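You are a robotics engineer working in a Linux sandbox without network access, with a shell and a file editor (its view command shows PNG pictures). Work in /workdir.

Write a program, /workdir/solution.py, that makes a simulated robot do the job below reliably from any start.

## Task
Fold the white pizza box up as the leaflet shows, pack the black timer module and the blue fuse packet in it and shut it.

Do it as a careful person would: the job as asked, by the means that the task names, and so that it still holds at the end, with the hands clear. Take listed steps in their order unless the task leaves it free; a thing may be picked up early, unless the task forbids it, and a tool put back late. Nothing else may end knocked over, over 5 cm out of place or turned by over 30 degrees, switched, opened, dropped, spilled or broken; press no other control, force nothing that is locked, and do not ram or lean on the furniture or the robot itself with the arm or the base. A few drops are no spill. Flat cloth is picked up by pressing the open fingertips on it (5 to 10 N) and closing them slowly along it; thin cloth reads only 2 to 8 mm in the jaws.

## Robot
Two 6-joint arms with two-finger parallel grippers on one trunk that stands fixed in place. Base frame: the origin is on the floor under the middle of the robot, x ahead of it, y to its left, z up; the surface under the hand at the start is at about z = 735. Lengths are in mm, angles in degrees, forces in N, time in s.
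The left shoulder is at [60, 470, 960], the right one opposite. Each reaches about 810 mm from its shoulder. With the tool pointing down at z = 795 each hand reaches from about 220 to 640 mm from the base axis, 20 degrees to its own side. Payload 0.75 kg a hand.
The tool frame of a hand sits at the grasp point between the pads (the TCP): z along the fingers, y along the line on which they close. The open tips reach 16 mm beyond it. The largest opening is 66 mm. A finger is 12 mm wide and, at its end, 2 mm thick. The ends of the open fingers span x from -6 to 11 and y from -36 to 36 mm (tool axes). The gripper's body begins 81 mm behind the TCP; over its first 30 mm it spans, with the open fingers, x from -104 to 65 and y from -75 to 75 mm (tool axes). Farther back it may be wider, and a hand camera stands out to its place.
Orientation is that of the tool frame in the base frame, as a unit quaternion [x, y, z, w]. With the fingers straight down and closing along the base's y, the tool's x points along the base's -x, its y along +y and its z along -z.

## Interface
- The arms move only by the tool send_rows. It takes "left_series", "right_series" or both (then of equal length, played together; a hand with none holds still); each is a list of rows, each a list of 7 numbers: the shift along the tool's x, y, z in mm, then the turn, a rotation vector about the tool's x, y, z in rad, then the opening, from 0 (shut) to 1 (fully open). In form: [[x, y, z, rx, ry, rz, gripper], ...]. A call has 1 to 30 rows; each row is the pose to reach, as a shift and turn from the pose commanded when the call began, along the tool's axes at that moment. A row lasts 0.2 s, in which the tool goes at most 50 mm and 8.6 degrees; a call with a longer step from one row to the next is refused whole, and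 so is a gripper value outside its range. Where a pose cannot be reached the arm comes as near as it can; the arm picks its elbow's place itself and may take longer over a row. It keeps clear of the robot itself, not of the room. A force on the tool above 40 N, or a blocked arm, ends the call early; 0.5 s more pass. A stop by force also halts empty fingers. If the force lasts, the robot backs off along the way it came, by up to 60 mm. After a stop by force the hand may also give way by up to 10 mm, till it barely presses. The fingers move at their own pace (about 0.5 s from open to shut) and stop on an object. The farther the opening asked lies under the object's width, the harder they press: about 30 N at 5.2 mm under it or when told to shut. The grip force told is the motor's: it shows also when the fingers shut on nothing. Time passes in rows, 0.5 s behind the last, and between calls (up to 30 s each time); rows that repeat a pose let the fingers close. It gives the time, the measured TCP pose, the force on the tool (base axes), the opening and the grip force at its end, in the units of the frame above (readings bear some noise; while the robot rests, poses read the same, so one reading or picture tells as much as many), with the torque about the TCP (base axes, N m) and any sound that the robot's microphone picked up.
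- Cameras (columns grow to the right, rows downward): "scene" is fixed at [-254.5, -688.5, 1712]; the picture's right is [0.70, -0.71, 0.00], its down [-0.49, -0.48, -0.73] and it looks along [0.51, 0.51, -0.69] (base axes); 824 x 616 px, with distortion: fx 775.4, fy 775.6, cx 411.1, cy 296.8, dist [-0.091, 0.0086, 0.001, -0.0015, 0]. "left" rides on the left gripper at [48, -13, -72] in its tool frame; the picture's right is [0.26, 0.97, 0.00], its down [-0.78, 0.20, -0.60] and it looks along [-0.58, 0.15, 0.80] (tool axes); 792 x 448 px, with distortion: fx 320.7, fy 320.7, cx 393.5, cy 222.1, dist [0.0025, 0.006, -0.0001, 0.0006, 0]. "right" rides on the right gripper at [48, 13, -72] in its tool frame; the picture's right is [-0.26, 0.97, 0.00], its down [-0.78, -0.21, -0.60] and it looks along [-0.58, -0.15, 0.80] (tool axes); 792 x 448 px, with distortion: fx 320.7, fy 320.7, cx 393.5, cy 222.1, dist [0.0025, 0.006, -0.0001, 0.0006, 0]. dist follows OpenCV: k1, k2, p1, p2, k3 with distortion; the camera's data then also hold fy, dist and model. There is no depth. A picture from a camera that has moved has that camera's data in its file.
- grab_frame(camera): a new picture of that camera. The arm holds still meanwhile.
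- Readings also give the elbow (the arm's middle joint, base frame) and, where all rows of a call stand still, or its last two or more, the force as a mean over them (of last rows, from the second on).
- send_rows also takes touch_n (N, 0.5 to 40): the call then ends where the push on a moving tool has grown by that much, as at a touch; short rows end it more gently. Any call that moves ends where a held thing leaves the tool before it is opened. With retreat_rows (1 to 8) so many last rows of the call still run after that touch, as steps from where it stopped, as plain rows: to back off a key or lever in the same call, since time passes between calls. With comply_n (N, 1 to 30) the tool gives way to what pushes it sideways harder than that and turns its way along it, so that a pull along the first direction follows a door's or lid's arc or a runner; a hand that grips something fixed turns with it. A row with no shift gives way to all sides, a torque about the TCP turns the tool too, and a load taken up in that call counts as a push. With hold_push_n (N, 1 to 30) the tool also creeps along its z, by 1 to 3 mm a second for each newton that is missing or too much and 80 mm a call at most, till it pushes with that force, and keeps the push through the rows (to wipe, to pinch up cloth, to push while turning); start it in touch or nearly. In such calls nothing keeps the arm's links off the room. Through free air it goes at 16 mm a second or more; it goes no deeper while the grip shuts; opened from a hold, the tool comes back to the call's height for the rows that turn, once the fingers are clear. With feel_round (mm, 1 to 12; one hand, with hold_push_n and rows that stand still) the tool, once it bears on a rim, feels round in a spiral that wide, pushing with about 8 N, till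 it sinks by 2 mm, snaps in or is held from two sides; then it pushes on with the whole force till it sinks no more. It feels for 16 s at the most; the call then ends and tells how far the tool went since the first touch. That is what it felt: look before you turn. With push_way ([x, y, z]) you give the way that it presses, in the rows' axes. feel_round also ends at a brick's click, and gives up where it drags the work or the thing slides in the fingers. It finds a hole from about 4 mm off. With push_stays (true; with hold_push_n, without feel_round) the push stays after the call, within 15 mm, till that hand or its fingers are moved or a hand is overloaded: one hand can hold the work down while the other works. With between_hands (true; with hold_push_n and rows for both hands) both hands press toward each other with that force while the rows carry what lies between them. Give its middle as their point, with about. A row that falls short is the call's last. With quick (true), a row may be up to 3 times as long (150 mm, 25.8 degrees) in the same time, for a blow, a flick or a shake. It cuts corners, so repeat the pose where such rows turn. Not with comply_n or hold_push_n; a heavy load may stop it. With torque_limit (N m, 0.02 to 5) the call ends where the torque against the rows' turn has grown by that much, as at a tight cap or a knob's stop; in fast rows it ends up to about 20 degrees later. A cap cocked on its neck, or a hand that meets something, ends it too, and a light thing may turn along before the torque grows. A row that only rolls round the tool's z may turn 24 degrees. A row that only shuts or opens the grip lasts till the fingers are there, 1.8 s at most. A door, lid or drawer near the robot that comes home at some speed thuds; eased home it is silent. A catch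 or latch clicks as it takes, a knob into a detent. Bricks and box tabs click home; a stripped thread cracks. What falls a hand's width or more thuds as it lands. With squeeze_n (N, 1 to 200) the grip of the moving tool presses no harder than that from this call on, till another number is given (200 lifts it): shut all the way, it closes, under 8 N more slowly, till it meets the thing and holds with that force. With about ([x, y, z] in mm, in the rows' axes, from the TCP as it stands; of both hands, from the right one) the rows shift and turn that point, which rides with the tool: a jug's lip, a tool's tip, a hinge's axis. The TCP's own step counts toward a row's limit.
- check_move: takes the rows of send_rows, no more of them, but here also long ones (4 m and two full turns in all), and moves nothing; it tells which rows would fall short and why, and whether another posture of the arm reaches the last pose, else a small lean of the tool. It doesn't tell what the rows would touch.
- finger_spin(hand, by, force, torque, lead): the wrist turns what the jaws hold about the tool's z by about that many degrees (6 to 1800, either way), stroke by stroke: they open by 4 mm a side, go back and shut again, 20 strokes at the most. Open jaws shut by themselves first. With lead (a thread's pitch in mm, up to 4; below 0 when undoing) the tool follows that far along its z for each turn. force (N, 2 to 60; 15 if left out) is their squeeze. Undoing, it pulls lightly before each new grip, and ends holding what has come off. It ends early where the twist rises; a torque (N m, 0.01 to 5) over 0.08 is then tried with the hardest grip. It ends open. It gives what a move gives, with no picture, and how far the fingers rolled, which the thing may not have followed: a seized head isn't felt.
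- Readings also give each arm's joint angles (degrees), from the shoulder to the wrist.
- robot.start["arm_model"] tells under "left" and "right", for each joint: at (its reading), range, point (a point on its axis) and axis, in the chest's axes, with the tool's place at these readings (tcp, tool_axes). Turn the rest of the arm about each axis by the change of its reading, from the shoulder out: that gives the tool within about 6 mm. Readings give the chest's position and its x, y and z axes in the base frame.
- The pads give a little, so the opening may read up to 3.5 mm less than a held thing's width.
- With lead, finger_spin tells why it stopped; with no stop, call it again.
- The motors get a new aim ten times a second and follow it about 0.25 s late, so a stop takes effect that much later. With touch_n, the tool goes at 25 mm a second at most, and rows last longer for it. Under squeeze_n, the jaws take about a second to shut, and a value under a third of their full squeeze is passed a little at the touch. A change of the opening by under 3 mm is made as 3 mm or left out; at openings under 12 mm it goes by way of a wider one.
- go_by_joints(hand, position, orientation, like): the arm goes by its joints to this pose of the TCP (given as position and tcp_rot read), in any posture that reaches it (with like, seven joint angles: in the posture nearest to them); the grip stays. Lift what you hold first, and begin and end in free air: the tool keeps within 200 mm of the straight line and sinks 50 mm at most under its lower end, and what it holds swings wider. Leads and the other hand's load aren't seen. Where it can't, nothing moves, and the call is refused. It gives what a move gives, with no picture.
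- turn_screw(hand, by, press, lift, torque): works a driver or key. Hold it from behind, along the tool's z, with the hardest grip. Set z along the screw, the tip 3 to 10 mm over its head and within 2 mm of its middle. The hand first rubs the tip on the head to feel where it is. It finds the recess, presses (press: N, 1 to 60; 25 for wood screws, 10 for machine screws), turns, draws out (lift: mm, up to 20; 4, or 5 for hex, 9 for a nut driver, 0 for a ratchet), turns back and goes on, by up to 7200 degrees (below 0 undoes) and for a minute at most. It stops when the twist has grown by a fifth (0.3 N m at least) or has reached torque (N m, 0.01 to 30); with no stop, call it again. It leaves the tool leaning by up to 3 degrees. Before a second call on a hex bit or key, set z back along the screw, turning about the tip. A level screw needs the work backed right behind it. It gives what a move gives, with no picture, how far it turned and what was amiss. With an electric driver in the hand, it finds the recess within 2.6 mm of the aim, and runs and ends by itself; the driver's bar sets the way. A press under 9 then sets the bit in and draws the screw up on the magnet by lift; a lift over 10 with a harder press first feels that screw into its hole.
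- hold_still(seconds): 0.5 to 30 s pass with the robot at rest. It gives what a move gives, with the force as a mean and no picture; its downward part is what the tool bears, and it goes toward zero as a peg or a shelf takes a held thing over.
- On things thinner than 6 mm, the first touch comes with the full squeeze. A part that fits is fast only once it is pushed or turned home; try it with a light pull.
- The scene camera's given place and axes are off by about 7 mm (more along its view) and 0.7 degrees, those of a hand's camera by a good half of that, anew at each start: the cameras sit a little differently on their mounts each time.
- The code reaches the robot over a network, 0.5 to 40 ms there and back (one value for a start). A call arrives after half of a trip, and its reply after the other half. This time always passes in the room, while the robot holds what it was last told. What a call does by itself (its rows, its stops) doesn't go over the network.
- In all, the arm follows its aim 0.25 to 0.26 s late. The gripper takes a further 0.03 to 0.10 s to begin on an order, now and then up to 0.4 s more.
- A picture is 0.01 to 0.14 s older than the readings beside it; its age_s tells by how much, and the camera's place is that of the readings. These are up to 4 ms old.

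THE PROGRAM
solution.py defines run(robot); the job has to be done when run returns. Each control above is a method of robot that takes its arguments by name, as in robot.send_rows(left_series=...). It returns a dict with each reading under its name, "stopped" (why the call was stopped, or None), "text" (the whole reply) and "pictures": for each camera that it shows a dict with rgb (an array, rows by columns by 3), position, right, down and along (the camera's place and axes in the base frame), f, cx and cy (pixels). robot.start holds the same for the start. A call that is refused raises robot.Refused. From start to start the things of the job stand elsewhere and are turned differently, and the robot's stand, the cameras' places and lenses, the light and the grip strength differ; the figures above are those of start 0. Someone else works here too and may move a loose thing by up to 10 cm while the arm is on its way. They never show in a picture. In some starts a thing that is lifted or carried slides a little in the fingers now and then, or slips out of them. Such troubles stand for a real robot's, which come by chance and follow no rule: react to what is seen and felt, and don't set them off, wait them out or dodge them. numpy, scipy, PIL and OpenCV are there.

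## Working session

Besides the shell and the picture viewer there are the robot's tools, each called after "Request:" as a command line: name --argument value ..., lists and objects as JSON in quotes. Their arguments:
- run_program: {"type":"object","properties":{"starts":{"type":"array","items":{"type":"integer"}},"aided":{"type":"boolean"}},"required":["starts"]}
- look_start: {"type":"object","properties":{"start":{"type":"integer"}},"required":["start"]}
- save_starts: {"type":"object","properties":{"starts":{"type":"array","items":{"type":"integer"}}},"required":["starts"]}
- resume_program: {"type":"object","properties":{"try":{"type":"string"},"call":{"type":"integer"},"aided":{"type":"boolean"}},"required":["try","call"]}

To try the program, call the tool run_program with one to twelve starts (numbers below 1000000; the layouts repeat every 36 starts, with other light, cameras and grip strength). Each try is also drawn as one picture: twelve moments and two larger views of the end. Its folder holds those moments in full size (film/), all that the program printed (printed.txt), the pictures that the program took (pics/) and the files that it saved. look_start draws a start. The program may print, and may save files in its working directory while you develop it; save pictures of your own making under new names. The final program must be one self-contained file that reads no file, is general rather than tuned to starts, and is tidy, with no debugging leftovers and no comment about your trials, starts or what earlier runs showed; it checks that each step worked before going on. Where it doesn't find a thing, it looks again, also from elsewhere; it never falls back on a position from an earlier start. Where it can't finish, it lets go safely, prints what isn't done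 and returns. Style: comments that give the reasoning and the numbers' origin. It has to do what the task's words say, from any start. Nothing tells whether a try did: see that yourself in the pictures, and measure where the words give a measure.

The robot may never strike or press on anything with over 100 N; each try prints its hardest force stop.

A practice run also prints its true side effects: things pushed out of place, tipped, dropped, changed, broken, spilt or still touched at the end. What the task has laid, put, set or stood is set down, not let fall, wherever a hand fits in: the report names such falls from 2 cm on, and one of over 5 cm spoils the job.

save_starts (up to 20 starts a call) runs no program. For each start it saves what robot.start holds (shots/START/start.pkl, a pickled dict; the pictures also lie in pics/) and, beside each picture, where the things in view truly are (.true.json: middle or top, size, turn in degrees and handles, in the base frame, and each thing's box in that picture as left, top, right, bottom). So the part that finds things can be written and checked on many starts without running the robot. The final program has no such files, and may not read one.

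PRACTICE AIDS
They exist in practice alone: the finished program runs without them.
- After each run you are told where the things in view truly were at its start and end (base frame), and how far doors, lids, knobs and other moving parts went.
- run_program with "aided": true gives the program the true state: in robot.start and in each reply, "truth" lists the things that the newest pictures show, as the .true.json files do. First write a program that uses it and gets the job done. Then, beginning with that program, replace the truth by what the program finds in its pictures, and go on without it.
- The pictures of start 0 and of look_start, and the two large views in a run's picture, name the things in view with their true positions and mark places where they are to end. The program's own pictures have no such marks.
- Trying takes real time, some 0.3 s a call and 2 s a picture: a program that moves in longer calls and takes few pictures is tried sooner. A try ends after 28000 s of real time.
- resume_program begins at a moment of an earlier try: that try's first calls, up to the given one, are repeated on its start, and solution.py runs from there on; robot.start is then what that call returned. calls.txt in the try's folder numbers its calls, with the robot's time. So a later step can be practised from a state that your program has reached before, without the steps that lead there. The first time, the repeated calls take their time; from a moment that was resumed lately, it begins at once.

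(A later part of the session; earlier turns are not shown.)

```bash
cd /workdir && cat src/g_steps.py
```

```text
# ---------------------------------------------------------------- the steps
# A crease that was folded to some angle and held there for about 10 s springs back to
# 0.68 times that angle less 12 degrees. All folds overshoot by that rule.
SKEWS = {(sign, skew): abs(skew) / 5 for sign in (1, -1) for skew in (0, -15, 15, -30, 30)}
RAISED = 7.    # degrees at which a fingertip fits under a panel's free edge


def swept(boxes):
    return np.vstack([box.standing() for box in boxes])


def scoop(edge, d, slope, tilt, sign, skew, under):
    """The outer finger of the open hand on the lower corner of a free edge that points along d,
    its tip `under` mm past that corner but 2 mm off the table."""
    down = -d * sind(tilt + 5) - Z * cosd(tilt + 5)
    corner = edge - (Z * cosd(slope) - d * sind(slope)) * CARD / 2
    depth = np.clip((corner[2] - TABLE - 2 - abs(skew) / 12) / -down[2], 0, under)
    return Pose(corner + down * depth, leaning(-d, tilt, sign * d) @ Ry(skew), finger(sign), OPEN)


class Step:
    """One hand works on the card while the other holds the box down with a fingertip.

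    A step tells whether it is `done`, which creases it changes and to what (`result`), the `ways`
    to do it, the working hand's `pose` at each stage, and the `spots` on which to hold.
    """
    push, ways, name, tried, tries = 14., SKEWS, '', (), 0

    def __str__(self):
        return f'{type(self).__name__.lower()} {self.name}'.strip()

    def moving_card(self, box):
        return swept([box, box.but(self.result)])

    def work(self, box):
        return Strokes(self.ways, lambda *way: [self.pose(box, a, *way) for a in self.stages(box)], box.standing())

    def holds(self, box):
        return Strokes(fingertip_ways(self.spots), lambda spot, *way: [fingertip(box.at(*spot, CARD), *way)],
                       self.moving_card(box), presses=True)

    def team(self, box):
        box = box.but(place=(0, 0, 0))
        return Team(self.work(box), self.holds(box))

    def plan(self, eyes):
        """Score, hand, way and helping ways where the box lies now. Ways that were tried before count for less."""
        team = self.team(eyes.box)
        for strokes in (team.work, *team.helps):
            strokes.cost += [2 * self.tried.count(way) for way in strokes.ways]
        return team.choose(eyes.room, eyes.box.place)

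    def perform(self, eyes, hand, way, helps):
        self.eyes, self.bot, self.way, self.helps = eyes, eyes.bot, way, helps
        self.tried += (way, *helps)
        self.arm = getattr(self.bot, hand)
        self.helper = self.bot.other(self.arm)
        self.run()

    @property
    def box(self):
        return self.eyes.box

    def at(self, a, **details):
        return self.pose(self.box, a, *self.way, **details)

    def hold_pose(self):
        spot, *way = self.helps[0]
        return self.box.placed(fingertip(Box().at(*spot, CARD), *way))

    def engage(self, hover):
        """Bring both hands over the box, make sure that it is still there, and hold it down."""
        self.bot.travel({self.arm: hover, self.helper: self.hold_pose().slack(Z * 22)}, self.eyes.headroom())
        self.eyes.glance(self.helper)
        hold = self.hold_pose()
        Path(self.helper).to(hold.slack(Z * 6), 2).to(hold.but(load=-Z * self.push), 4).play()
        self.eyes.glance(self.arm, self.loose())

    def loose(self):
        """The creases that holding the box down may change."""
        return ()

    def line_up(self, pose, rows=None):
        Path(self.arm).to(pose, rows).play()
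        self.arm.settle()

    def leave(self, path):
        """Play the working hand's way out; the other lets go at its end."""
        path.play(Path(self.helper).wait(len(path) - 2).relax().by(Z * 60))


class Lift(Step):
    """Give a side its first bend: hold it flat and lift the blank by the opposite edge.

    A flat edge leaves no gap for a finger, so that one is lifted by friction, pushing 7 N against it.
    """
    top = 48.

    def __init__(self, name, far):
        self.name, self.far, self.result = name, far, {name: 14.}
        _, (u, v), (s, _), _ = PANELS[name]
        self.spots = [(u + 19 * s, v + shift) for shift in (0, -12, 12)]

    def done(self, box):
        return box.angle[self.name] >= RAISED

    def stages(self, box):
        return 0, self.top / 2, self.top

    def work(self, box):
        flat = bool(box.angle[self.far] < RAISED)
        self.ways = {(flat, sign, skew): cost for (sign, skew), cost in SKEWS.items() if not (flat and skew)}
        return super().work(box)

    def moving_card(self, box):
        hinge, d, _ = box.crease(self.name)
        card = hinge + (box.but({self.name: 0}).points() - hinge) @ rmat(np.cross(Z, d) * self.top).T
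        return np.insert(card[card[:, 2] > TABLE + 8], 3, 3., axis=1)

    def pose(self, box, a, flat, sign, skew):
        hinge, (far_hinge, d, depth) = box.crease(self.name)[0], box.crease(self.far)
        # The lifted side gives way by about a fifth of the angle.
        r, slope = d * cosd(a) + Z * sind(a), 1.2 * a + box.angle[self.far]
        edge = hinge + r * norm(far_hinge - hinge) + (d * cosd(slope) + Z * sind(slope)) * depth
        if flat:
            return scoop(edge, d, slope, 8 + .3 * a, sign, 0, 0).but(load=.3 * Z - 7 * r)
        return scoop(edge, d, slope, 26, sign, skew, 12 + a / 6)

    def loose(self):
        return self.name, self.far

    def run(self):
        arm, flat, d = self.arm, self.way[0], self.box.crease(self.far)[1]
        self.engage(self.at(0).slack(d * (6 if flat else 18) + Z * 40))
        start = self.at(0)
        self.line_up(start.slack(d * 5 + Z * 10 if flat else d * 16 + Z))
        if flat:
            Path(arm).to(start.but(d * 4, load=-1.5 * Z), 3).wait(1).to(start.but(load=start.load - Z), 4).play()
            for a in (.2, .6, 1.2):    # it slips unless the fingertip leaves the table slowly
                Path(arm).through([self.at(a)]).play()
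        path = Path(arm) if flat else Path(arm).to(start, 3)
        path.through(map(self.at, (2, 3, 4.5, 6, 8, *steps(8, self.top, 2.5)))).play()
        path = Path(arm).through(self.at(a).but(load=self.at(a).load * np.interp(a, [15, 30], [0, .5]))
                                 for a in steps(self.top, 13, 5))
        self.leave(path.by(d * 22).by(Z * 30).wait(1))


class Fold(Step):
    """Get a finger under a raised panel and fold it over to `top`, from where it springs back."""

    def __init__(self, name, spots, top, least, rest):
        self.name, self.spots, self.top, self.least, self.result = name, spots, top, least, {name: rest}

    def done(self, box):
        return box.angle[self.name] >= self.least

    def stages(self, box):
        return box.angle[self.name], 60, 90, self.top

    def pose(self, box, a, sign, skew):
        hinge, d, depth = box.crease(self.name)
        r, n = d * cosd(a) + Z * sind(a), Z * cosd(a) - d * sind(a)
        pose = scoop(hinge + r * depth, d, a, np.interp(a, [20, 90, 172], [26, 6, 28]), sign, skew, 11)
        # Past upright the fingertip itself bears on the panel's outer face.
        point = hinge + r * (depth - 11) - n * CARD / 2 if a > 85 else pose.point
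        return pose.but(point=point, load=n * np.interp(a - box.angle[self.name], [0, 20, 160], [0, 2, 4]))

    def loose(self):
        return [NAMES[i] for i in family(NAMES.index(self.name))[:-1]]

    def run(self):
        d = self.box.crease(self.name)[1]
        self.engage(self.at(self.box.angle[self.name]).slack(d * 20 + Z * 30))
        start = self.box.angle[self.name]
        self.line_up(self.at(start).slack(d * 16 + Z))
        Path(self.arm).to(self.at(start), 3).through(map(self.at, steps(start, self.top, 7))).play()
        self.bot.hold(10)
        self.leave(Path(self.arm).through(self.at(a).slack() for a in steps(self.top, .6 * self.top - 8, 10)).by(Z * 55))


class Ear(Step):
    """Pinch an ear from above and roll the wrist. Pushed from outside, it would only tilt its side wall."""
    push, top = 9., 146.
    ways = {(sign, lean, direction): lean / 4 for sign in (1, -1) for lean in (0, 15, 28)
            for direction in range(0, 360 if lean else 1, 45)}

    def __init__(self, end, tag):
        self.name, self.side, self.result = f'{end} ear{tag}', 'side' + tag, {f'{end} ear{tag}': 86., 'side' + tag: 82.}
        self.s, self.e = int(tag + '1'), -1 if end == 'front' else 1
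        self.spots = [(u, v) for v in ((130, 180) if end == 'front' else (-100, -135)) for u in (0, -50 * self.s)]

    def done(self, box):
        return box.angle[self.name] >= 80

    def stages(self, box):
        return np.linspace(box.angle[self.name], self.top, 6)

    def pose(self, box, a, sign, lean, direction, width=0., wall=76.):
        """The side wall leans out to `wall` meanwhile, which lifts the ear's corner off the floor."""
        side = np.interp(a - box.angle[self.name], [0, 40], [box.angle[self.side], wall])
        point, R = box.but({self.name: a, self.side: side}).on(self.name, 115 * self.s, 93 * self.e)
        z, n = box.R @ Rz(direction) @ X * np.tan(np.radians(lean)) - self.s * R[:, 0], R[:, 2]
        return Pose(point, frame(z - n * (n @ z), n * sign), TIP, width)

    def run(self):
        self.engage(self.at(self.box.angle[self.name], width=26).slack(Z * 35))
        start = self.box.angle[self.name]
        self.line_up(self.at(start, width=26), 4)
        Path(self.arm).through([self.at(start)]).wait(2).play(squeeze_n=200)
        Path(self.arm).through(map(self.at, steps(start, self.top, 7))).play()
        self.bot.hold(8)
        path = Path(self.arm).through(self.at(a, wall=wall) for a, wall in np.linspace((self.top, 76), (.58 * self.top, 84), 9))
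        self.leave(path.by(0, 3, width=20).by(Z * 55))


class Tip(Step):
    """Give a panel its first bend: hold it flat and tip the box up by one of its side walls."""
    top = 42.
    ways = {(s, sign, lean): abs(lean) / 6 for s, sign, lean in product((1, -1), (1, -1), (0, 15, -15, 30, -30))}

    def __init__(self, name, spot):
        self.name, self.spots, self.result = name, [spot], {name: 16.}

    def done(self, box):
        return box.angle[self.name] >= RAISED + 2

    def stages(self, box):
        return 0, self.top / 2, self.top

    def turn(self, box, a):
        hinge, d, _ = box.crease(self.name)
        return hinge, rmat(np.cross(Z, d) * a)

    def moving_card(self, box):
        (hinge, T), card = self.turn(box, self.top), box.but({self.name: 0}).standing()
        return np.vstack([card, np.insert(hinge + (card[:, :3] - hinge) @ T.T, 3, 3., axis=1)])

    def pose(self, box, a, s, sign, lean, width=0.):
        (point, R), (hinge, T) = box.on('side+' if s > 0 else 'side-', 115 * s, 38), self.turn(box, a)
        n = R[:, 2]
        return Pose(hinge + T @ (point - hinge), T @ frame(n * n[2] - Z, n * sign) @ Ry(lean * sign), TIP, width)

    def loose(self):
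        return [NAMES[i] for i in family(NAMES.index(self.name))[:-1]]

    def run(self):
        arm, back = self.arm, -self.at(0).R[:, 2]
        self.engage(self.at(0, width=30).slack(back * 35))
        self.line_up(self.at(0, width=30), 4)
        Path(arm).through([self.at(0)]).wait(2).play(squeeze_n=6)
        Path(arm).through(self.at(a).but(load=2 * Z) for a in steps(0, self.top, 4)).play()
        self.bot.hold(3)
        Path(arm).through(map(self.at, steps(self.top, .45 * self.top, 5))).play()
        Path(self.helper).relax().by(Z * 60).play()    # held any longer, the panel would be bent flat again
        Path(arm).through(map(self.at, steps(.45 * self.top, 0, 5))).by(0, 3, width=28).by(back * 45).play(squeeze_n=200)


class Roll(Step):
    """Raise the front wall, curl the inner wall over the ears and push its tabs into the slots.

    The inner finger leads the inner wall; the outer one comes to back the front wall. The stage
    `a` is the sum of the three creases' angles.
    """
    push, name, result = 16., 'front', {'front': 90., 'top': 90., 'inner': 90.}
    spots = [(0, 28), (20, 28), (-20, 28)]
    ways = {(u, *way): cost for u in (20, -20) for way, cost in SKEWS.items()}

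    def done(self, box):
        return self.start(box) > 250 and box.angle['front'] > 83

    def start(self, box):
        return sum(box.angle[name] for name in self.result)

    def stages(self, box):
        return np.linspace(self.start(box), 270, 7)

    def pose(self, box, a, u, sign, skew):
        V, start = box.V, self.start(box)
        front = min(box.angle['front'] + a - start, 90)
        bent = box.but({'front': front, 'top': (a - front) / 2, 'inner': (a - front) / 2})
        point, R = bent.on('inner', u, -141.3, -1)
        if a < 76:
            point = bent.on('inner', u, -152.3, -1)[0] + 11 * (V * sind(14) - Z * cosd(14))
        tilt = np.interp(a, [90, 180, 200, 225, 250], [35, 20, 8, -2, -3])
        width = np.interp(a, [45, 90, 150, 180], [14, 66, 66, 46]) if a < 190 else (box.local(point)[1] + 64) / cosd(tilt)
        load = R[:, 2] * min(np.interp(a, [85, 100], [2.5, 6]), (a - start) / 10) + V * np.interp(a, [190, 250], [0, 6])
        return Pose(point, leaning(V, tilt, sign * V) @ Ry(skew), finger(sign, width + 3 * (a < 150)), width, load)

    def ridge(self, box, u, tilt, sign, skew):
        """The shut fingers on an end of the wall's top, leaning in along it."""
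        way = -np.sign(u) * box.U
        return Pose(box.at(u, -55.5, 49), leaning(way, tilt, sign * way) @ Ry(skew))

    def team(self, box):
        box = box.but(place=(0, 0, 0))
        ways = {(u, tilt, sign, skew): abs(tilt - 25) / 5 + abs(skew) / 5
                for u, tilt, sign, skew in product((-72, 72), (25, 35), (1, -1), (0, 10, -10))}
        team = Team(self.work(box), self.holds(box), Strokes(ways, lambda *way: [self.ridge(box, *way)], box.standing()))
        team.gaps[1] = team.work.gaps_to(team.helps[1], slice(-1, None))    # it comes only at the end
        return team

    def loose(self):
        return tuple(self.result)

    def run(self):
        arm, helper, V = self.arm, self.helper, self.box.V
        self.engage(self.at(self.start(self.box)).slack(Z * 30 - V * 20))
        start = self.start(self.box)
        self.line_up(self.at(start).slack(Z * 12 * (start > 90) - V * 16))
        Path(arm).to(self.at(start), 3).through(map(self.at, steps(start, 270, 6))).play()
        Path(arm).through([self.at(270).but(width=0.)]).wait(2).play(squeeze_n=16)
        # The tabs click in only if the wall is pressed down while the pinching fingers slide down it.
        ridge = self.ridge(self.box, *self.helps[1])
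        back, side = -ridge.R[:, 2], self.box.U * np.sign(self.helps[1][0])
        Path(helper).relax().by(Z * 70).over(ridge.slack(side * 20 + V * 90 + Z * 40), 80).to(ridge.slack(back * 30)).to(ridge.slack(Z * 6)).play()
        helper.settle()
        self.bot.heard, pinch = '', Pose(arm.point(), arm.goal.R)
        Path(helper).to(ridge.but(load=-Z * 20), 5).wait(1).play()
        for force in (8, 14, 20, 26):
            Path(arm).to(pinch.but(load=-Z * force), 2).wait(3).play()
            if self.bot.heard.count('click') >= 2:
                break
        Path(arm).to(Pose(arm.point(), pinch.R), 3).by(0, 3, width=40).wait(1).play(squeeze_n=200)
        Path(helper).relax().by(back * 40).play()
        Path(arm).by(Z * 60).play()


class Raise(Step):
    """Swing the back wall and the lid up, leading them by the flap's outer face.

    The fingertip sticks to the card and would buckle the lid if it crept toward the crease, so
    it runs on a spiral that widens by 2.5 mm.
    """
    name, top, result = 'back', 100., {'back': 45., 'lid': 4.}
    spots = [(u, v) for v in (0, 15) for u in (0, -30, 30)]

    def done(self, box):
        return box.angle['back'] >= 33

    def stages(self, box):
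        return box.angle['back'], self.top / 2, self.top

    def moving_card(self, box):
        return swept([box, box.but({'back': 90})])

    def pose(self, box, a, sign, skew):
        raised = box.but({'back': min(a, 90), 'lid': box.angle['lid'] + max(a - 90, 0)})
        _, along, n = raised.on('lid', 0, 0)[1].T
        point = raised.on('flap', 0, 225.7, -1)[0] + along * np.interp(a, [0, 90], [1, 3.5])
        R = leaning(-box.V, np.interp(a, [0, 30, 70], [38, 30, 18]), sign * box.V) @ Ry(skew)
        return Pose(point, R, finger(sign), OPEN, n * np.interp(a - box.angle['back'], [0, 15], [0, 1.8]))

    def run(self):
        V = self.box.V
        self.engage(self.at(self.box.angle['back']).slack(V * 22 + Z * 55))
        start = self.box.angle['back']
        self.line_up(self.at(start).slack(V * 16))
        Path(self.arm).to(self.at(start), 3).through(map(self.at, steps(start, self.top, 4))).play()
        self.bot.hold(8)
        self.leave(Path(self.arm).through(self.at(a).slack() for a in steps(self.top, 36, 8)).by(V * 12).by(Z * 70))


class Shut(Step):
    """Lead the lid over, tuck the flap in behind the front wall and press the lid home.

    The stage `a` is the sum of the back wall's and the lid's angles. From 150 on the hand forks
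    the box's back corner: one finger lies on the lid, the other backs the back wall.
    """
    name, result = 'lid', {'back': 88., 'lid': 92., 'flap': 87., 'wing-': 90., 'wing+': 90.}
    # The tucking fingertip's track (v, h), the lid's stage there, and how much harder it pushes.
    TUCK = ((-66, 73, 158, 1), (-58, 68, 159, 3), (-52, 64, 160, 2), (-49, 62, 160, 0), (-49.5, 55, 163, 0), (-50, 50, 166, 0))

    def done(self, box):
        return box.angle['back'] >= 82 and box.angle['back'] + box.angle['lid'] >= 174

    def start(self, box):
        return box.angle['back'] + .7 * box.angle['lid']

    def pose(self, box, a, sign, skew):
        V, start = box.V, self.start(box)
        bent = box.but({'back': min(a, 90), 'lid': max(a - 90, 0)})
        point, R = bent.on('lid', 0, 104.7 + np.interp(a, [80, 140, 148], [100, 104, 55]), -1)
        if a < 81:
            point = bent.on('lid', 0, 217.7, -1)[0] - np.interp(a, [45, 81], [16, 13]) * (V * sind(9) + Z * cosd(9))
        width, tilt = np.interp(a, [160, 170], [60, OPEN]), np.interp(a, [100, 135, 148, 158], [30, 22, 22, 30])
        force = min(np.interp(a, [90, 140, 148], [2, 2.8, 5]), (a - start) / 20)
        load = unit(R[:, 2] - Z * np.interp(a, [100, 140], [0, 1])) * force
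        return Pose(point, leaning(-V, tilt, sign * V) @ Ry(skew), finger(-sign, width + 2), width, load)

    def tucker(self, box, v, h, sign, skew):
        return Pose(box.at(0, v, h), leaning(box.V, 45, sign * box.V) @ Ry(skew))

    def team(self, box):
        box = box.but(place=(0, 0, 0))
        lead = Strokes(SKEWS, lambda *way: [self.pose(box, a, *way) for a in (self.start(box), 135, 158, 166)], box.standing()[:0])
        tuck = Strokes(SKEWS, lambda *way: [self.tucker(box, *spot, *way) for spot in ((-56, WALL), (-56, WALL), (-88, 78), (-50, 50))],
                       box.standing()[:0])
        return Team(lead, tuck)

    def hold_pose(self):
        return self.tucker(self.box, -56, WALL + .5, *self.helps[0])

    def run(self):
        arm, helper, V = self.arm, self.helper, self.box.V
        self.engage(self.at(self.start(self.box)).slack(V * 22 + Z * 10))
        box, start = self.box, self.start(self.box)
        Path(arm).to(self.at(start), 3).through(map(self.at, (*steps(start, 140, 4), *steps(140, 148, 1)))).play()
        Path(helper).relax().by(Z * 6).by(Z * 8 - V * 35).to(self.tucker(box, -88, 78, *self.helps[0])).play()
        Path(arm).through(map(self.at, steps(148, 158, 4))).play()
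        helper.settle()
        force = lift = 0
        for v, h, a, harder in self.TUCK:
            force, lid = min(force + harder, 6), self.at(a)
            tuck = self.tucker(box, v, h + lift, *self.helps[0]).but(load=V * force)
            Path(helper).to(tuck, 2).play(Path(arm).to(lid.but(load=lid.load - V * force), 2))
            # The box may shift between the hands, so the tuck is measured from the finger on the back wall.
            got, wall = box.local(helper.point()), box.local(arm.point(finger(self.way[0], lid.width)))
            if v > -60:
                force += .2 * ((v - 63) - (got[1] - wall[1]))
                lift += .7 * (h - got[2])
        Path(helper).relax().by(Z * 5 - V * 25).play(Path(arm).to(lid, 2))
        path = Path(arm).through(self.at(a).but(load=-6 * Z) for a in (170, 174, 178, 181))
        path.to(path.end.but(load=-14 * Z), 4).play()
        self.bot.hold(10)
        Path(arm).relax().by(Z * 8 + V * 3, 3).by(Z * 45 + V * 10, 5).play()


class Slide:
    """Drag the box along with a fingertip of each hand; card grips the pads twice as well as the mat."""
    push = 9.
    SPOTS = {(0, 165): 'lid', (-55, 185): 'lid', (55, 185): 'lid', (-60, 83): 'back', (60, 83): 'back', (-113, 0): 'side-',
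             (113, 0): 'side+', (-65, -90): 'front', (65, -90): 'front', (0, -15): 'base', (-45, 0): 'base', (45, 0): 'base'}

    def __init__(self, room, box, move):
        self.move, self.score = move, -np.inf
        boxes = [box.but(place=box.place + move * t) for t in np.linspace(0, 1, 7)]
        lying = lying_room(room, box, np.array([b.place for b in boxes]))
        if lying.min() < min(lying[0], lying[-1], 18) - 3:
            return
        spots = [spot for spot, name in self.SPOTS.items() if box.on(name, *spot)[0][2] < TABLE + 28 and box.angle[name] < 25]
        strokes = []
        for directions in ((-80, -45, -10), (10, 45, 80)):
            ways = {way: abs(way[2] - 27) / 8 for way in fingertip_ways(spots, directions, (10, 20, 32), (0,))}
            strokes.append(Strokes(ways, lambda spot, *way: [fingertip(b.at(*spot, CARD), *way) for b in boxes[::3]], np.zeros((0, 4)), True))
            for k, b in enumerate(boxes[::3]):
                strokes[-1].clear = np.minimum(strokes[-1].clear, gaps(strokes[-1].balls[:, k], b.standing()[None])[:, 0] + 10)
        team = Team(*strokes, hands=('left',))
        # The farther apart the fingertips are, the better they steer.
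        team.gaps[0] = np.minimum(team.gaps[0], (cdist(*(s.point[:, 0] for s in strokes)) - 60) / 7)
        self.score, _, left, (right,) = team.choose(room, (0, 0, 0))
        self.ways = left, right

    def perform(self, eyes):
        bot = eyes.bot

        def tips(t):
            box = eyes.box.but(place=eyes.box.place + self.move * t)
            return [fingertip(box.at(*spot, CARD), *way) for spot, *way in self.ways]
        bot.travel({arm: tip.slack(Z * 25) for arm, tip in zip(bot.arms, tips(0))}, eyes.headroom())
        eyes.glance(bot.left)
        bot.play([Path(arm).to(tip.slack(Z * 6), 2).to(tip.but(load=-Z * self.push), 4) for arm, tip in zip(bot.arms, tips(0))])
        start = np.array([arm.point(arm.goal.at) for arm in bot.arms])
        print('    pressed', start - [tip.point for tip in tips(0)], bot.reply['left_ft_force'], bot.reply['right_ft_force'])
        paths, rows = [Path(arm) for arm in bot.arms], int(norm(self.move * SLIDE_MM) / 8) + 3
        for t in np.arange(1, rows + 1) / rows:
            for path, tip in zip(paths, tips(t)):
                along = tip.point - path.end.point
                path.append(tip.but(load=(.5 * along / max(norm(along), 2) - Z) * self.push))    # friction on the mat
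        bot.play(paths)
        end = np.array([arm.point(arm.goal.at) for arm in bot.arms])
        print('    dragged', (end - [tip.point for tip in tips(1)]).ravel(), bot.reply['left_ft_force'], bot.reply['right_ft_force'])
        bot.play([Path(arm).to(arm.goal.but(point=np.append(point[:2], TABLE + CARD), load=-Z * self.push), 1).relax().by(Z * 40)
                  for arm, point in zip(bot.arms, end)])
        # The box has gone as the fingertips have, unless they slipped.
        turn = wrap(np.subtract(*(atand(*(line[0] - line[1])[1::-1]) for line in (end, start))))
        origin = end.mean(0) + Rz(turn) @ (eyes.box.at(0, 0) - start.mean(0))
        eyes.box = eyes.box.but(place=(*origin[:2], wrap(eyes.box.place[2] + turn)))
        print('    felt', eyes.box.place)
```

```bash
cd /workdir && cat src/j_job.py src/z_debug.py; cat mk.sh lg.sh res.py exp.py lib.py
```

```text
# ---------------------------------------------------------------- the job
def leaflet(box):
    """The stages of the job in the leaflet's order. Within a stage the first step that is missing comes next."""
    near, far = '-+' if cosd(box.place[2]) > 0 else '+-'
    s = {'-': -1, '+': 1}
    return [
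        [Lift('side' + near, 'side' + far), Lift('side' + far, 'side' + near),
         *(Fold('side' + tag, [(-20 * s[tag], 0), (-40 * s[tag], 0)], 140, 76, 82.) for tag in (near, far))],
        [Ear('front', far), Ear('front', near)],
        [Ear('back', near), Ear('back', far)],
        [Tip('front', (0, -88)), Roll()],
        # The flap is left springy, at about 55 degrees: its push on the front wall is what keeps the lid shut.
        [Tip('flap', (0, 238)), Fold('flap', [(0, 140), (0, 125), (-40, 130), (40, 130)], 97, 42, 54.)],
        [Lift('wing' + near, 'wing' + far), Lift('wing' + far, 'wing' + near),
         *(Fold('wing' + tag, [(-u * s[tag], v) for u, v in ((20, 140), (10, 160), (-10, 130), (45, 135))], 158, 88, 95.)
           for tag in (far, near))],
        [Raise()],
        [Shut()]]


class Job:
    def __init__(self, robot):
        self.bot = Bot(robot)
        self.eyes = Eyes(self.bot)

    def attempt(self, action, *changes):
        """Do something, get the hands out of it if it goes wrong, and look at what came of it."""
        try:
            action()
        except Trouble as trouble:
            print('Trying again:', trouble)
            self.let_go()
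        self.eyes.look(*changes)

    def let_go(self):
        for _ in range(2):
            try:
                paths = [Path(arm).by(0, 4, width=max(arm.width, 20) if arm.goal.width == 0 else arm.goal.width) for arm in self.bot.arms]
                return self.bot.play([path.by(-path.end.R[:, 2] * 30).by(Z * 50) for path in paths], squeeze_n=200)
            except Trouble:
                pass

    def move_box(self, coming):
        """Slide the box to a place that suits the coming steps, in as few strokes as the arms allow."""
        eyes = self.eyes
        goal, promised = best_place(eyes.room, eyes.box, coming)
        print('goal', PLACES[goal], round(promised))
        for _ in range(10):
            off = norm(difference(PLACES[goal], eyes.box.place) * SLIDE_MM)
            if off < 8 or off < 30 and coming[0].plan(eyes)[0] > promised - 5:
                return
            before, route = routes(eyes.room, eyes.box)[1], [goal]
            while before[route[-1]] >= 0:
                route.append(before[route[-1]])
            targets = dict.fromkeys(route[int(part * (len(route) - 1))] for part in (0, .3, .5, .7, .85))
            slides = []
            for target in targets:
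                slides.append(Slide(eyes.room, eyes.box, difference(PLACES[target], eyes.box.place)))
                if slides[-1].score > 0:
                    break
            slide = max(slides, key=lambda s: s.score)
            if slide.score < -10:
                return
            print('slide', slide.move, round(slide.score), slide.ways)
            self.attempt(lambda: slide.perform(eyes))

    def finish(self, stage, later):
        eyes = self.eyes
        for _ in range(2 * len(stage) + 3):
            missing = [step for step in stage if not step.done(eyes.box)]
            if not missing:
                return
            step = missing[0]
            if step.tries == 4:
                break
            step.tries += 1
            score, *plan = step.plan(eyes)
            if score < 0 or lying_room(eyes.room, eyes.box, eyes.box.place[None])[0] < 4:
                self.move_box(missing + later)
                score, *plan = step.plan(eyes)
            print('STEP', step, round(score), plan)
            if score > -15:
                self.attempt(lambda: step.perform(eyes, *plan), step.result)
        if not all(step.done(eyes.box) for step in stage):
            raise Trouble(f'this step did not work: {step}')

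    def work(self, stages):
        for i, stage in enumerate(stages):
            self.finish(stage, sum(stages[i + 1:], []))

# ---------------- practice-only helpers
import builtins,traceback,pickle
np.set_printoptions(precision=1,suppress=True,linewidth=200)
_LOG=[];_REC=[];_N=[0];TRUTH={}
def print(*a): _LOG.append(' '.join(str(x) for x in a))
class _Spy:
    def __init__(s,r): s._r=r;s.start=r.start;s.Refused=r.Refused;_tr(r.start)
    def __getattr__(s,k):
        f=getattr(s._r,k)
        def g(**kw):
            _N[0]+=1
            r=f(**kw);_tr(r)
            if r.get('stopped'): print('  [stopped]',_N[0],r['stopped'][:140])
            for a,b in r.items():
                if 'reach' in a or 'sound' in a or not a.startswith(('left','right','time','chest','taken','stop','text','pictures','truth','hardest','the ')): print('  [key]',_N[0],a[:12],str(b)[:130])
            for l in r['text'].split('\n'):
                if not l.startswith(('left','right','time','chest','taken','stop','hardest','heard')): print('  [txt]',_N[0],l[:140])
            _REC.append((k,kw,{a:b for a,b in r.items() if a not in('pictures','text')}))
            return r
        return g
def _tr(r):
    for e in r.get('truth') or []: TRUTH[e['name'].replace('white pizza box ','')]=dict(e,n=_N[0])
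TN={'white pizza box':('base',0,0),'front wall':('front',0,-83.2),'wall top':('top',0,-108.2),'inner wall':('inner',0,-132.5),'back wall':('back',0,83.3),'lid':('lid',0,161.3),'lid flap':('flap',0,234.9)}
for w,s,t in(('left',-1,'-'),('right',1,'+')):
    TN.update({w+' side':('side'+t,s*113.2,0),w+' front ear':('front ear'+t,s*113,-85.3),w+' back ear':('back ear'+t,s*113,82.6),w+' lid wing':('wing'+t,s*102.7,164)})
def true_box():
    last=max(e['n'] for e in TRUTH.values());b=TRUTH['white pizza box']
    box=Box((*b['centre'][:2],b['yaw']),{TN[n][0]:e['now'] for n,e in TRUTH.items() if n in TN and 'now' in e})
    use=[n for n,e in TRUTH.items() if n in TN and e['n']>=last-1]
    def res(x):
        R,t=box.but(place=x).frames();return np.concatenate([(t[NAMES.index(TN[n][0])]+R[NAMES.index(TN[n][0])]@[*TN[n][1:],0]-TRUTH[n]['centre'])[:2] for n in use]+[(x-box.place)*.05])
    return box.but(place=least_squares(res,box.place,loss='soft_l1').x)
def short(n): return (''.join(w[0] for w in n.split()) if ' ' in n else n[:2])+(n[-1] if n[-1] in '+-' else '')
def angles(b=None):
    b=b or true_box();return f'#{_N[0]} '+' '.join(f"{short(n)}={a:.0f}" for n,a in b.angle.items() if abs(a)>=1.5)+f" |{b.place}"

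import time,base64,zlib
STATE=dict(marks={},gauge=None);RESUME=None;OVERRIDE=True;_T0=time.time()
def mine():
    t=true_box();a,b=STATE['gauge'];return t.but(place=[*(b.origin+b.R@a.R.T@(t.origin-a.origin))[:2],wrap(t.place[2]+b.place[2]-a.place[2])])
def off(box,t):
    last=max(e['n'] for e in TRUTH.values());fresh={TN[n][0] for n,e in TRUTH.items() if n in TN and e['n']>=last-1}
    d=difference(box.place,t.place);da={n:box.angle[n]-t.angle[n] for n in NAMES if n in fresh}
    return d,da,f'off {d} '+' '.join(f'{short(n)}{a:+.0f}' for n,a in da.items() if abs(a)>2.5)
_track=track
def track(views,box,result,*a):
    n=_N[0]-len(views);STATE['marks'][n]=(box.place,box.angle,dict(result),STATE.get('stage',0));t0=time.process_time()
    b=_track(views,box,result,*a)
    if not TRUTH: print('  look',n,angles(b) if b else None);return b
    t=mine();STATE.setdefault('truth',{})[n]=(t.place,t.angle)
    if b:
        d,da,text=off(b,t);c,e=agreement(views,b);bad=norm(d*SLIDE_MM)>6 or max(map(abs,da.values()))>7
        print('  look',n,angles(t).split(' ',1)[1],text,f'{c.sum():.0f}/{e.sum()} {time.process_time()-t0:.1f}s','BAD'*int(bad))
    else: print('  look',n,angles(t),'LOST')
    return t if OVERRIDE and (not b or bad) else b
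_glance=Eyes.glance
def glance(self,arm,*a):
    before=self.box;view=self.view;vs=[]
    self.view=lambda c:(vs.append(view(c)),vs[0])[1]
    try: _glance(self,arm,*a)
    finally:
        del self.view;c,e=agreement(vs,self.box);STATE.setdefault('glances',{})[_N[0]]=(before.place,before.angle,a)
        print('    glance',_N[0],arm.hand,f'{c.sum():.0f}/{e.sum()}',difference(self.box.place,before.place),off(self.box,mine())[2] if TRUTH else '')
Eyes.glance=glance
def main(robot):
    if RESUME: _N[0]=RESUME[0]
    J=Job(robot);E=J.eyes;first=0
    if RESUME:
        STATE.update(pickle.loads(zlib.decompress(base64.b64decode(RESUME[1]))));E.room=Room.__new__(Room);E.room.__dict__.update(STATE['room'])
        if STATE.get('g'): STATE['gauge']=[Box(p) for p in STATE['g']]
        for a,c in zip(J.bot.arms,STATE['cal']): a.cal=c;a.forget()
        J.bot.restate();place,angle,result,first=STATE['marks'][RESUME[0]];E.box=Box(place,angle);STATE['stage']=first
    else:
        E.calibrate();STATE.update(cal=[a.cal for a in J.bot.arms],room=E.room.__dict__,place=E.box.place);result={}
        if TRUTH: STATE['gauge']=true_box(),E.box;STATE['g']=[b.place for b in STATE['gauge']]
    E.look(result);stages=leaflet(Box(STATE['place']))
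    for i in range(first,min(len(stages),LAST+1)):
        STATE['stage']=i;J.finish(stages[i],sum(stages[i+1:],[]));print(f"-- stage {i} done, robot {J.bot.reply['time_s']:.0f} s, real {time.time()-_T0:.0f} s")
    J.bot.hold(5);E.look()
LAST=99
def run(robot):
    try: main(_Spy(robot))
    except Exception: print(traceback.format_exc()[-900:]);builtins.print(traceback.format_exc()[-200:])
    open('log.txt','w').write('\n'.join(_LOG).replace('np.float64','')+'\n');pickle.dump(_REC,open('rec.pkl','wb'));STATE['gauge']=None;pickle.dump(STATE,open('state.pkl','wb'))
#!/bin/bash
cd /workdir; cat src/[a-y]_*.py src/z_debug.py ${1:-exp.py} > solution.py; python3 -m py_compile solution.py
#!/bin/bash
cd /workdir; N=$(ls runs | tail -1 | cut -d_ -f1); for d in runs/${N}_*; do echo "== $d"; cut -c1-${1:-170} $d/log.txt; done
#!/usr/bin/env python3
"""res.py RUN CALL [extra python]: build solution.py to resume RUN at a look."""
import sys,glob,pickle,zlib,base64,os
d=glob.glob(f'/workdir/runs/{sys.argv[1]}*')[0];s=pickle.load(open(d+'/state.pkl','rb'));n=int(sys.argv[2]);assert n in s['marks'],sorted(s['marks'])
s['marks']={n:s['marks'][n]};s.pop('truth',0);s.pop('glances',0)
open('/workdir/tmp/res.py','w').write(f"RESUME=({n},'{base64.b64encode(zlib.compress(pickle.dumps(s))).decode()}')\n"+'\n'.join(sys.argv[3:])+'\n')
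os.system('/workdir/mk.sh tmp/res.py');print(os.path.basename(d))
LAST=99
import glob
exec(''.join(open(f).read() for f in sorted(glob.glob('/workdir/src/[a-y]_*.py'))))
import pickle,json,time,sys
np.set_printoptions(precision=1,suppress=True,linewidth=200)
from cam import load
def draw(view,box,k=1):
    im=cv2.resize(np.uint8(view.rgb)[...,::-1],None,fx=k,fy=k,interpolation=cv2.INTER_CUBIC);e=Edges(view,box,2)
    for p,c in zip(e.pixel,e.confirmed()): cv2.circle(im,tuple(np.int32(((p+.5)*k-.5)*16)),int(16*1.2),(0,200,0) if c else (0,0,255),-1,cv2.LINE_AA,4)
    return im
class Replay:
    """Plays back a recorded try, whatever the arguments."""
    class Refused(Exception): pass
    def __init__(s,run):
        s.dir=glob.glob(f'/workdir/runs/{run}*')[0]; s.rec=pickle.load(open(s.dir+'/rec.pkl','rb')); s.i=0
        s.pics=[p for p in sorted(glob.glob(s.dir+'/pics/*.png'),key=lambda p:int(p.split('/')[-1].split('_')[0])) if not p.split('/')[-1].startswith('000')]; s.k=0
        s.start=dict(s.rec[0][2])
    def __getattr__(s,name):
        def f(**kw):
            while s.rec[s.i][0]!=name and (name=='grab_frame' or s.rec[s.i][0]!='grab_frame'): s.i+=1
            k,a,r=s.rec[s.i]
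            if k!=name: return dict(s.last)
            if name=='send_rows':
                while s.i+1<len(s.rec) and s.rec[s.i+1][0]=='send_rows': s.i+=1
                k,a,r=s.rec[s.i]
            s.i+=1; r=dict(r)
            if name=='grab_frame': r['pictures']={a['camera']:load(s.pics[s.k])}; s.k+=1
            else: s.last=r
            return r
        return f
def frames_of(run):
    """All grabbed pictures of a try: (call, camera, picture, last readings, truth so far)."""
    r=Replay(run); out=[]; reply={}; truth={}
    for i,(k,a,x) in enumerate(r.rec):
        reply={**reply,**x}
        for e in x.get('truth') or []: truth={**truth,e['name'].replace('white pizza box ',''):dict(e,n=i+1)}
        if k=='grab_frame': out.append((i+1,a['camera'],r.pics[r.k],reply,truth)); r.k+=1
    return out
class _B: pass
def looks(run):
    """{call: (views, last box, result, true box)} for each look of a try."""
    d=glob.glob(f'/workdir/runs/{run}*')[0];st=pickle.load(open(d+'/state.pkl','rb'));F=frames_of(run);out={}
    n0=min(st['marks']) if not F or F[0][0]<min(st['marks']) and 'RESUME=(' in open(d+'/solution.py').read() else 0
    n0=int(re.search(r'RESUME=\((\d+)',open(d+'/solution.py').read())[1]) if n0 else 0
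    def view(n):
        (_,c,p,reply,_),=[f for f in F if f[0]+n0==n];bot=_B();bot.reply=reply;arm=Arm(bot,c);arm.cal=st['cal'][c=='right'];return View(load(p),*arm.camera())
    for n,(place,angle,result,stage) in st['marks'].items():
        try: out[n]=([view(n+1),view(n+2)],Box(place,angle),result,Box(*st['truth'][n]) if n in st.get('truth',{}) else None)
        except ValueError: pass
    return out
```

```bash
cd /workdir && ls src_041 && grep -n "def raise_lid" -A32 src_041/*.py && grep -n "def shut" -A60 src_041/*.py | cut -c1-220
```

```text
a_base.py
b_box.py
d_ops.py
z_debug.py
src_041/d_ops.py:216:    def raise_lid(self, arm, top=100., dwell=8.):
src_041/d_ops.py-217-        holder = self.bot.other(arm)
src_041/d_ops.py-218-        def pose(a, sign, skew):
src_041/d_ops.py-219-            V = self.box.V; box = self.box.copy(back=min(a, 90), lid=max(a - 90, 0)); Q, t = box.frames()['lid']; tilt = np.interp(a, [0, 30, 70], [38, 30, 18])
src_041/d_ops.py-220-            Qf, tf = box.frames()['flap']; tip = tf + Qf @ [0, 217.7 + 8, -CARD / 2] + Q[:, 1] * np.interp(a, [0, 90], [1, 3.5])
src_041/d_ops.py-221-            return tip, leaning(-V, tilt, sign * V) @ Ry(skew), finger(sign), 1., Q[:, 2] * np.interp(a, [0, 15], [0, 1.8])
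src_041/d_ops.py-222-        way, S = self.best_way(arm, {(s, k): (abs(k) / 5, [pose(a, s, k) for a in (0, top / 2, top)]) for s in (1, -1) for k in self.SKEWS})
src_041/d_ops.py-223-        cards = np.vstack([self.box.standing(), self.box.copy(back=90).standing()]); V = self.box.V
src_041/d_ops.py-224-        tip, R, f, grip, _ = pose(0, *way)
src_041/d_ops.py-225-        self.hold_down(holder, [self.box.at(u, v, CARD) for u in (0, -30, 30) for v in (0, 15)], S, cards).play(arm.path().over(tip + V * 22 + Z * 55, R, f, grip, 100))
src_041/d_ops.py-226-        self.see(arm); tip, R, f, grip, load = pose(0, *way)
src_041/d_ops.py-227-        arm.path().to(tip + V * 16, R, f).play(); arm.settle(f)
src_041/d_ops.py-228-        path = arm.path().to(tip, at=f, n=3, load=load); lo = 0
src_041/d_ops.py-229-        for hi in (20, 45, top):
src_041/d_ops.py-230-            for a in np.linspace(lo, hi, int((hi - lo) / 4) + 2)[1:]: path.add(*pose(a, *way))
src_041/d_ops.py-231-            path.play(); self.log(f'{hi} {self.box.local(pose(hi, *way)[0])}', arm, f); path = arm.path(); lo = hi
src_041/d_ops.py-232-        self.bot.hold(dwell)
src_041/d_ops.py-233-        for a in np.arange(top - 8, 35, -8): path.add(*pose(a, *way)[:4])
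src_041/d_ops.py-234-        path.by(V * 12).by(Z * 70).play(holder.path().wait(len(path) - 2).to(n=2).by(Z * 70))
src_041/d_ops.py-235-
src_041/d_ops.py-236-    def shut(self, arm):
src_041/d_ops.py-237-        tucker = self.bot.other(arm); a0 = self.box.angle['back'] + self.box.angle['lid'] * .7; U, V = self.box.U, self.box.V
src_041/d_ops.py-238-        def pose(a, sign, skew):
src_041/d_ops.py-239-            Q, t = self.box.copy(back=min(a, 90), lid=max(a - 90, 0)).frames()['lid']; n = Q[:, 2]; r = np.interp(a, [80, 140, 148], [100, 104, 55])
src_041/d_ops.py-240-            tip = t + Q @ [0, 104.7 + r, -CARD / 2]
src_041/d_ops.py-241-            if a < 81: tip = t + Q @ [0, 217.7, -CARD / 2] - np.interp(a, [a0, 81], [16, 13]) * (V * sind(9) + Z * cosd(9))
src_041/d_ops.py-242-            width = np.interp(a, [160, 170], [60, 66]); tilt = np.interp(a, [100, 135, 148, 158], [30, 22, 22, 30])
src_041/d_ops.py-243-            load = unit(n - Z * np.interp(a, [100, 140], [0, 1])) * np.interp(a, [a0, 90, 140, 148], [0, 2, 2.8, 5])
src_041/d_ops.py-244-            return tip, leaning(-V, tilt, sign * V) @ Ry(skew), finger(-sign, width + 2), width / 66, load
src_041/d_ops.py-245-        way, S = self.best_way(arm, {(s, k): (abs(k) / 5, [pose(a, s, k) for a in (a0, 90, 135, 180)]) for s in (1, -1) for k in self.SKEWS})
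src_041/d_ops.py-246-        def front(v, h, sign, skew): return self.box.at(0, v, h), leaning(V, 45, sign * V) @ Ry(skew), TIP, 0.
src_041/d_ops.py-247-        tuck, _ = self.best_way(tucker, {(s, k): (abs(k) / 5, [front(v, h, s, k) for v, h in ((-56, 46), (-85, 75), (-45, 55))]) for s in (1, -1) for k in self.SKEWS})
src_041/d_ops.py-248-        tip, R, f, grip, _ = pose(a0, *way); spot, RT, _, _ = front(-56, 46.5, *tuck)
src_041/d_ops.py:236:    def shut(self, arm):
src_041/d_ops.py-237-        tucker = self.bot.other(arm); a0 = self.box.angle['back'] + self.box.angle['lid'] * .7; U, V = self.box.U, self.box.V
src_041/d_ops.py-238-        def pose(a, sign, skew):
src_041/d_ops.py-239-            Q, t = self.box.copy(back=min(a, 90), lid=max(a - 90, 0)).frames()['lid']; n = Q[:, 2]; r = np.interp(a, [80, 140, 148], [100, 104, 55])
src_041/d_ops.py-240-            tip = t + Q @ [0, 104.7 + r, -CARD / 2]
src_041/d_ops.py-241-            if a < 81: tip = t + Q @ [0, 217.7, -CARD / 2] - np.interp(a, [a0, 81], [16, 13]) * (V * sind(9) + Z * cosd(9))
src_041/d_ops.py-242-            width = np.interp(a, [160, 170], [60, 66]); tilt = np.interp(a, [100, 135, 148, 158], [30, 22, 22, 30])
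src_041/d_ops.py-243-            load = unit(n - Z * np.interp(a, [100, 140], [0, 1])) * np.interp(a, [a0, 90, 140, 148], [0, 2, 2.8, 5])
src_041/d_ops.py-244-            return tip, leaning(-V, tilt, sign * V) @ Ry(skew), finger(-sign, width + 2), width / 66, load
src_041/d_ops.py-245-        way, S = self.best_way(arm, {(s, k): (abs(k) / 5, [pose(a, s, k) for a in (a0, 90, 135, 180)]) for s in (1, -1) for k in self.SKEWS})
src_041/d_ops.py-246-        def front(v, h, sign, skew): return self.box.at(0, v, h), leaning(V, 45, sign * V) @ Ry(skew), TIP, 0.
src_041/d_ops.py-247-        tuck, _ = self.best_way(tucker, {(s, k): (abs(k) / 5, [front(v, h, s, k) for v, h in ((-56, 46), (-85, 75), (-45, 55))]) for s in (1, -1) for k in self.SKEWS})
src_041/d_ops.py-248-        tip, R, f, grip, _ = pose(a0, *way); spot, RT, _, _ = front(-56, 46.5, *tuck)
src_041/d_ops.py-249-        tucker.path().over(spot + Z * 12, RT, TIP, 0).play(arm.path().over(tip + V * 22 + Z * 10, R, f, grip, 170)); tucker.settle()
src_041/d_ops.py-250-        tucker.path().to(spot, load=-Z * 14, n=4).play(); self.log('hold', tucker, TIP)
src_041/d_ops.py-251-        path = arm.path().to(tip, at=f, n=3); lo = a0
src_041/d_ops.py-252-        for hi in (90, 140, 148, 158):
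src_041/d_ops.py-253-            for a in np.linspace(lo, hi, int((hi - lo) / (1 if hi == 148 else 4)) + 2)[1:]: path.add(*pose(a, *way))
src_041/d_ops.py-254-            path.play(); self.log(f'{hi} {self.box.local(pose(hi, *way)[0])}', arm, pose(hi, *way)[2]); path = arm.path(); lo = hi
src_041/d_ops.py-255-            if hi == 148: tucker.path().to(n=2).by(Z * 6).by(-V * 35 + Z * 8).to(self.box.at(0, -88, 78)).play()
src_041/d_ops.py-256-        tucker.settle(); tip, R, f, grip, load = pose(158, *way); back = finger(way[0], grip * 66); F = 0; lift = 0
src_041/d_ops.py-257-        for v, h, a, F0 in ((-66, 73, 158, 1), (-58, 68, 159, 3), (-52, 64, 160, 2), (-49, 62, 160, 1), (-49, 61, 160, 0), (-49.5, 55, 163, 0), (-50, 50, 166, 0)):
src_041/d_ops.py-258-            F += F0; tip, R, f, grip, load = pose(a, *way)
src_041/d_ops.py-259-            tucker.path().to(self.box.at(0, v, h + lift), load=V * F, n=2).play(arm.path().to(tip, R, f, grip, load=load - V * F, n=2))
src_041/d_ops.py-260-            got = self.box.local(tucker.point()); wall = self.box.local(arm.point(finger(way[0], grip * 66)))
src_041/d_ops.py-261-            miss = (v - 63) - (got[1] - wall[1]); print('  tuck', v, h, round(F, 1), got, wall, round(miss, 1)); self.log('', tucker, TIP)
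src_041/d_ops.py-262-            if v > -60: F += .2 * miss; lift += .7 * (h - got[2])
src_041/d_ops.py-263-        tucker.path().to(n=2).by(-V * 25 + Z * 5).play(arm.path().to(load=load, n=2)); self.log('left', arm, f)
src_041/d_ops.py-264-        path = arm.path()
src_041/d_ops.py-265-        for a in (170, 174, 178, 181): path.add(*pose(a, *way)[:4], -Z * 6)
src_041/d_ops.py-266-        path.play(); self.log('down', arm, f)
src_041/d_ops.py-267-        for F in (10, 14):
src_041/d_ops.py-268-            arm.path().to(load=-Z * F, n=2).wait(2).play(); self.log(f'press {F}', arm, f)
src_041/d_ops.py-269-        self.bot.hold(10); arm.path().to(n=2).by(Z * 8 + V * 3, n=3).play(); self.log('8 up', arm, f)
src_041/d_ops.py-270-        arm.path().by(Z * 45 + V * 10, n=5).play(); self.log('53 up', arm, f)
```

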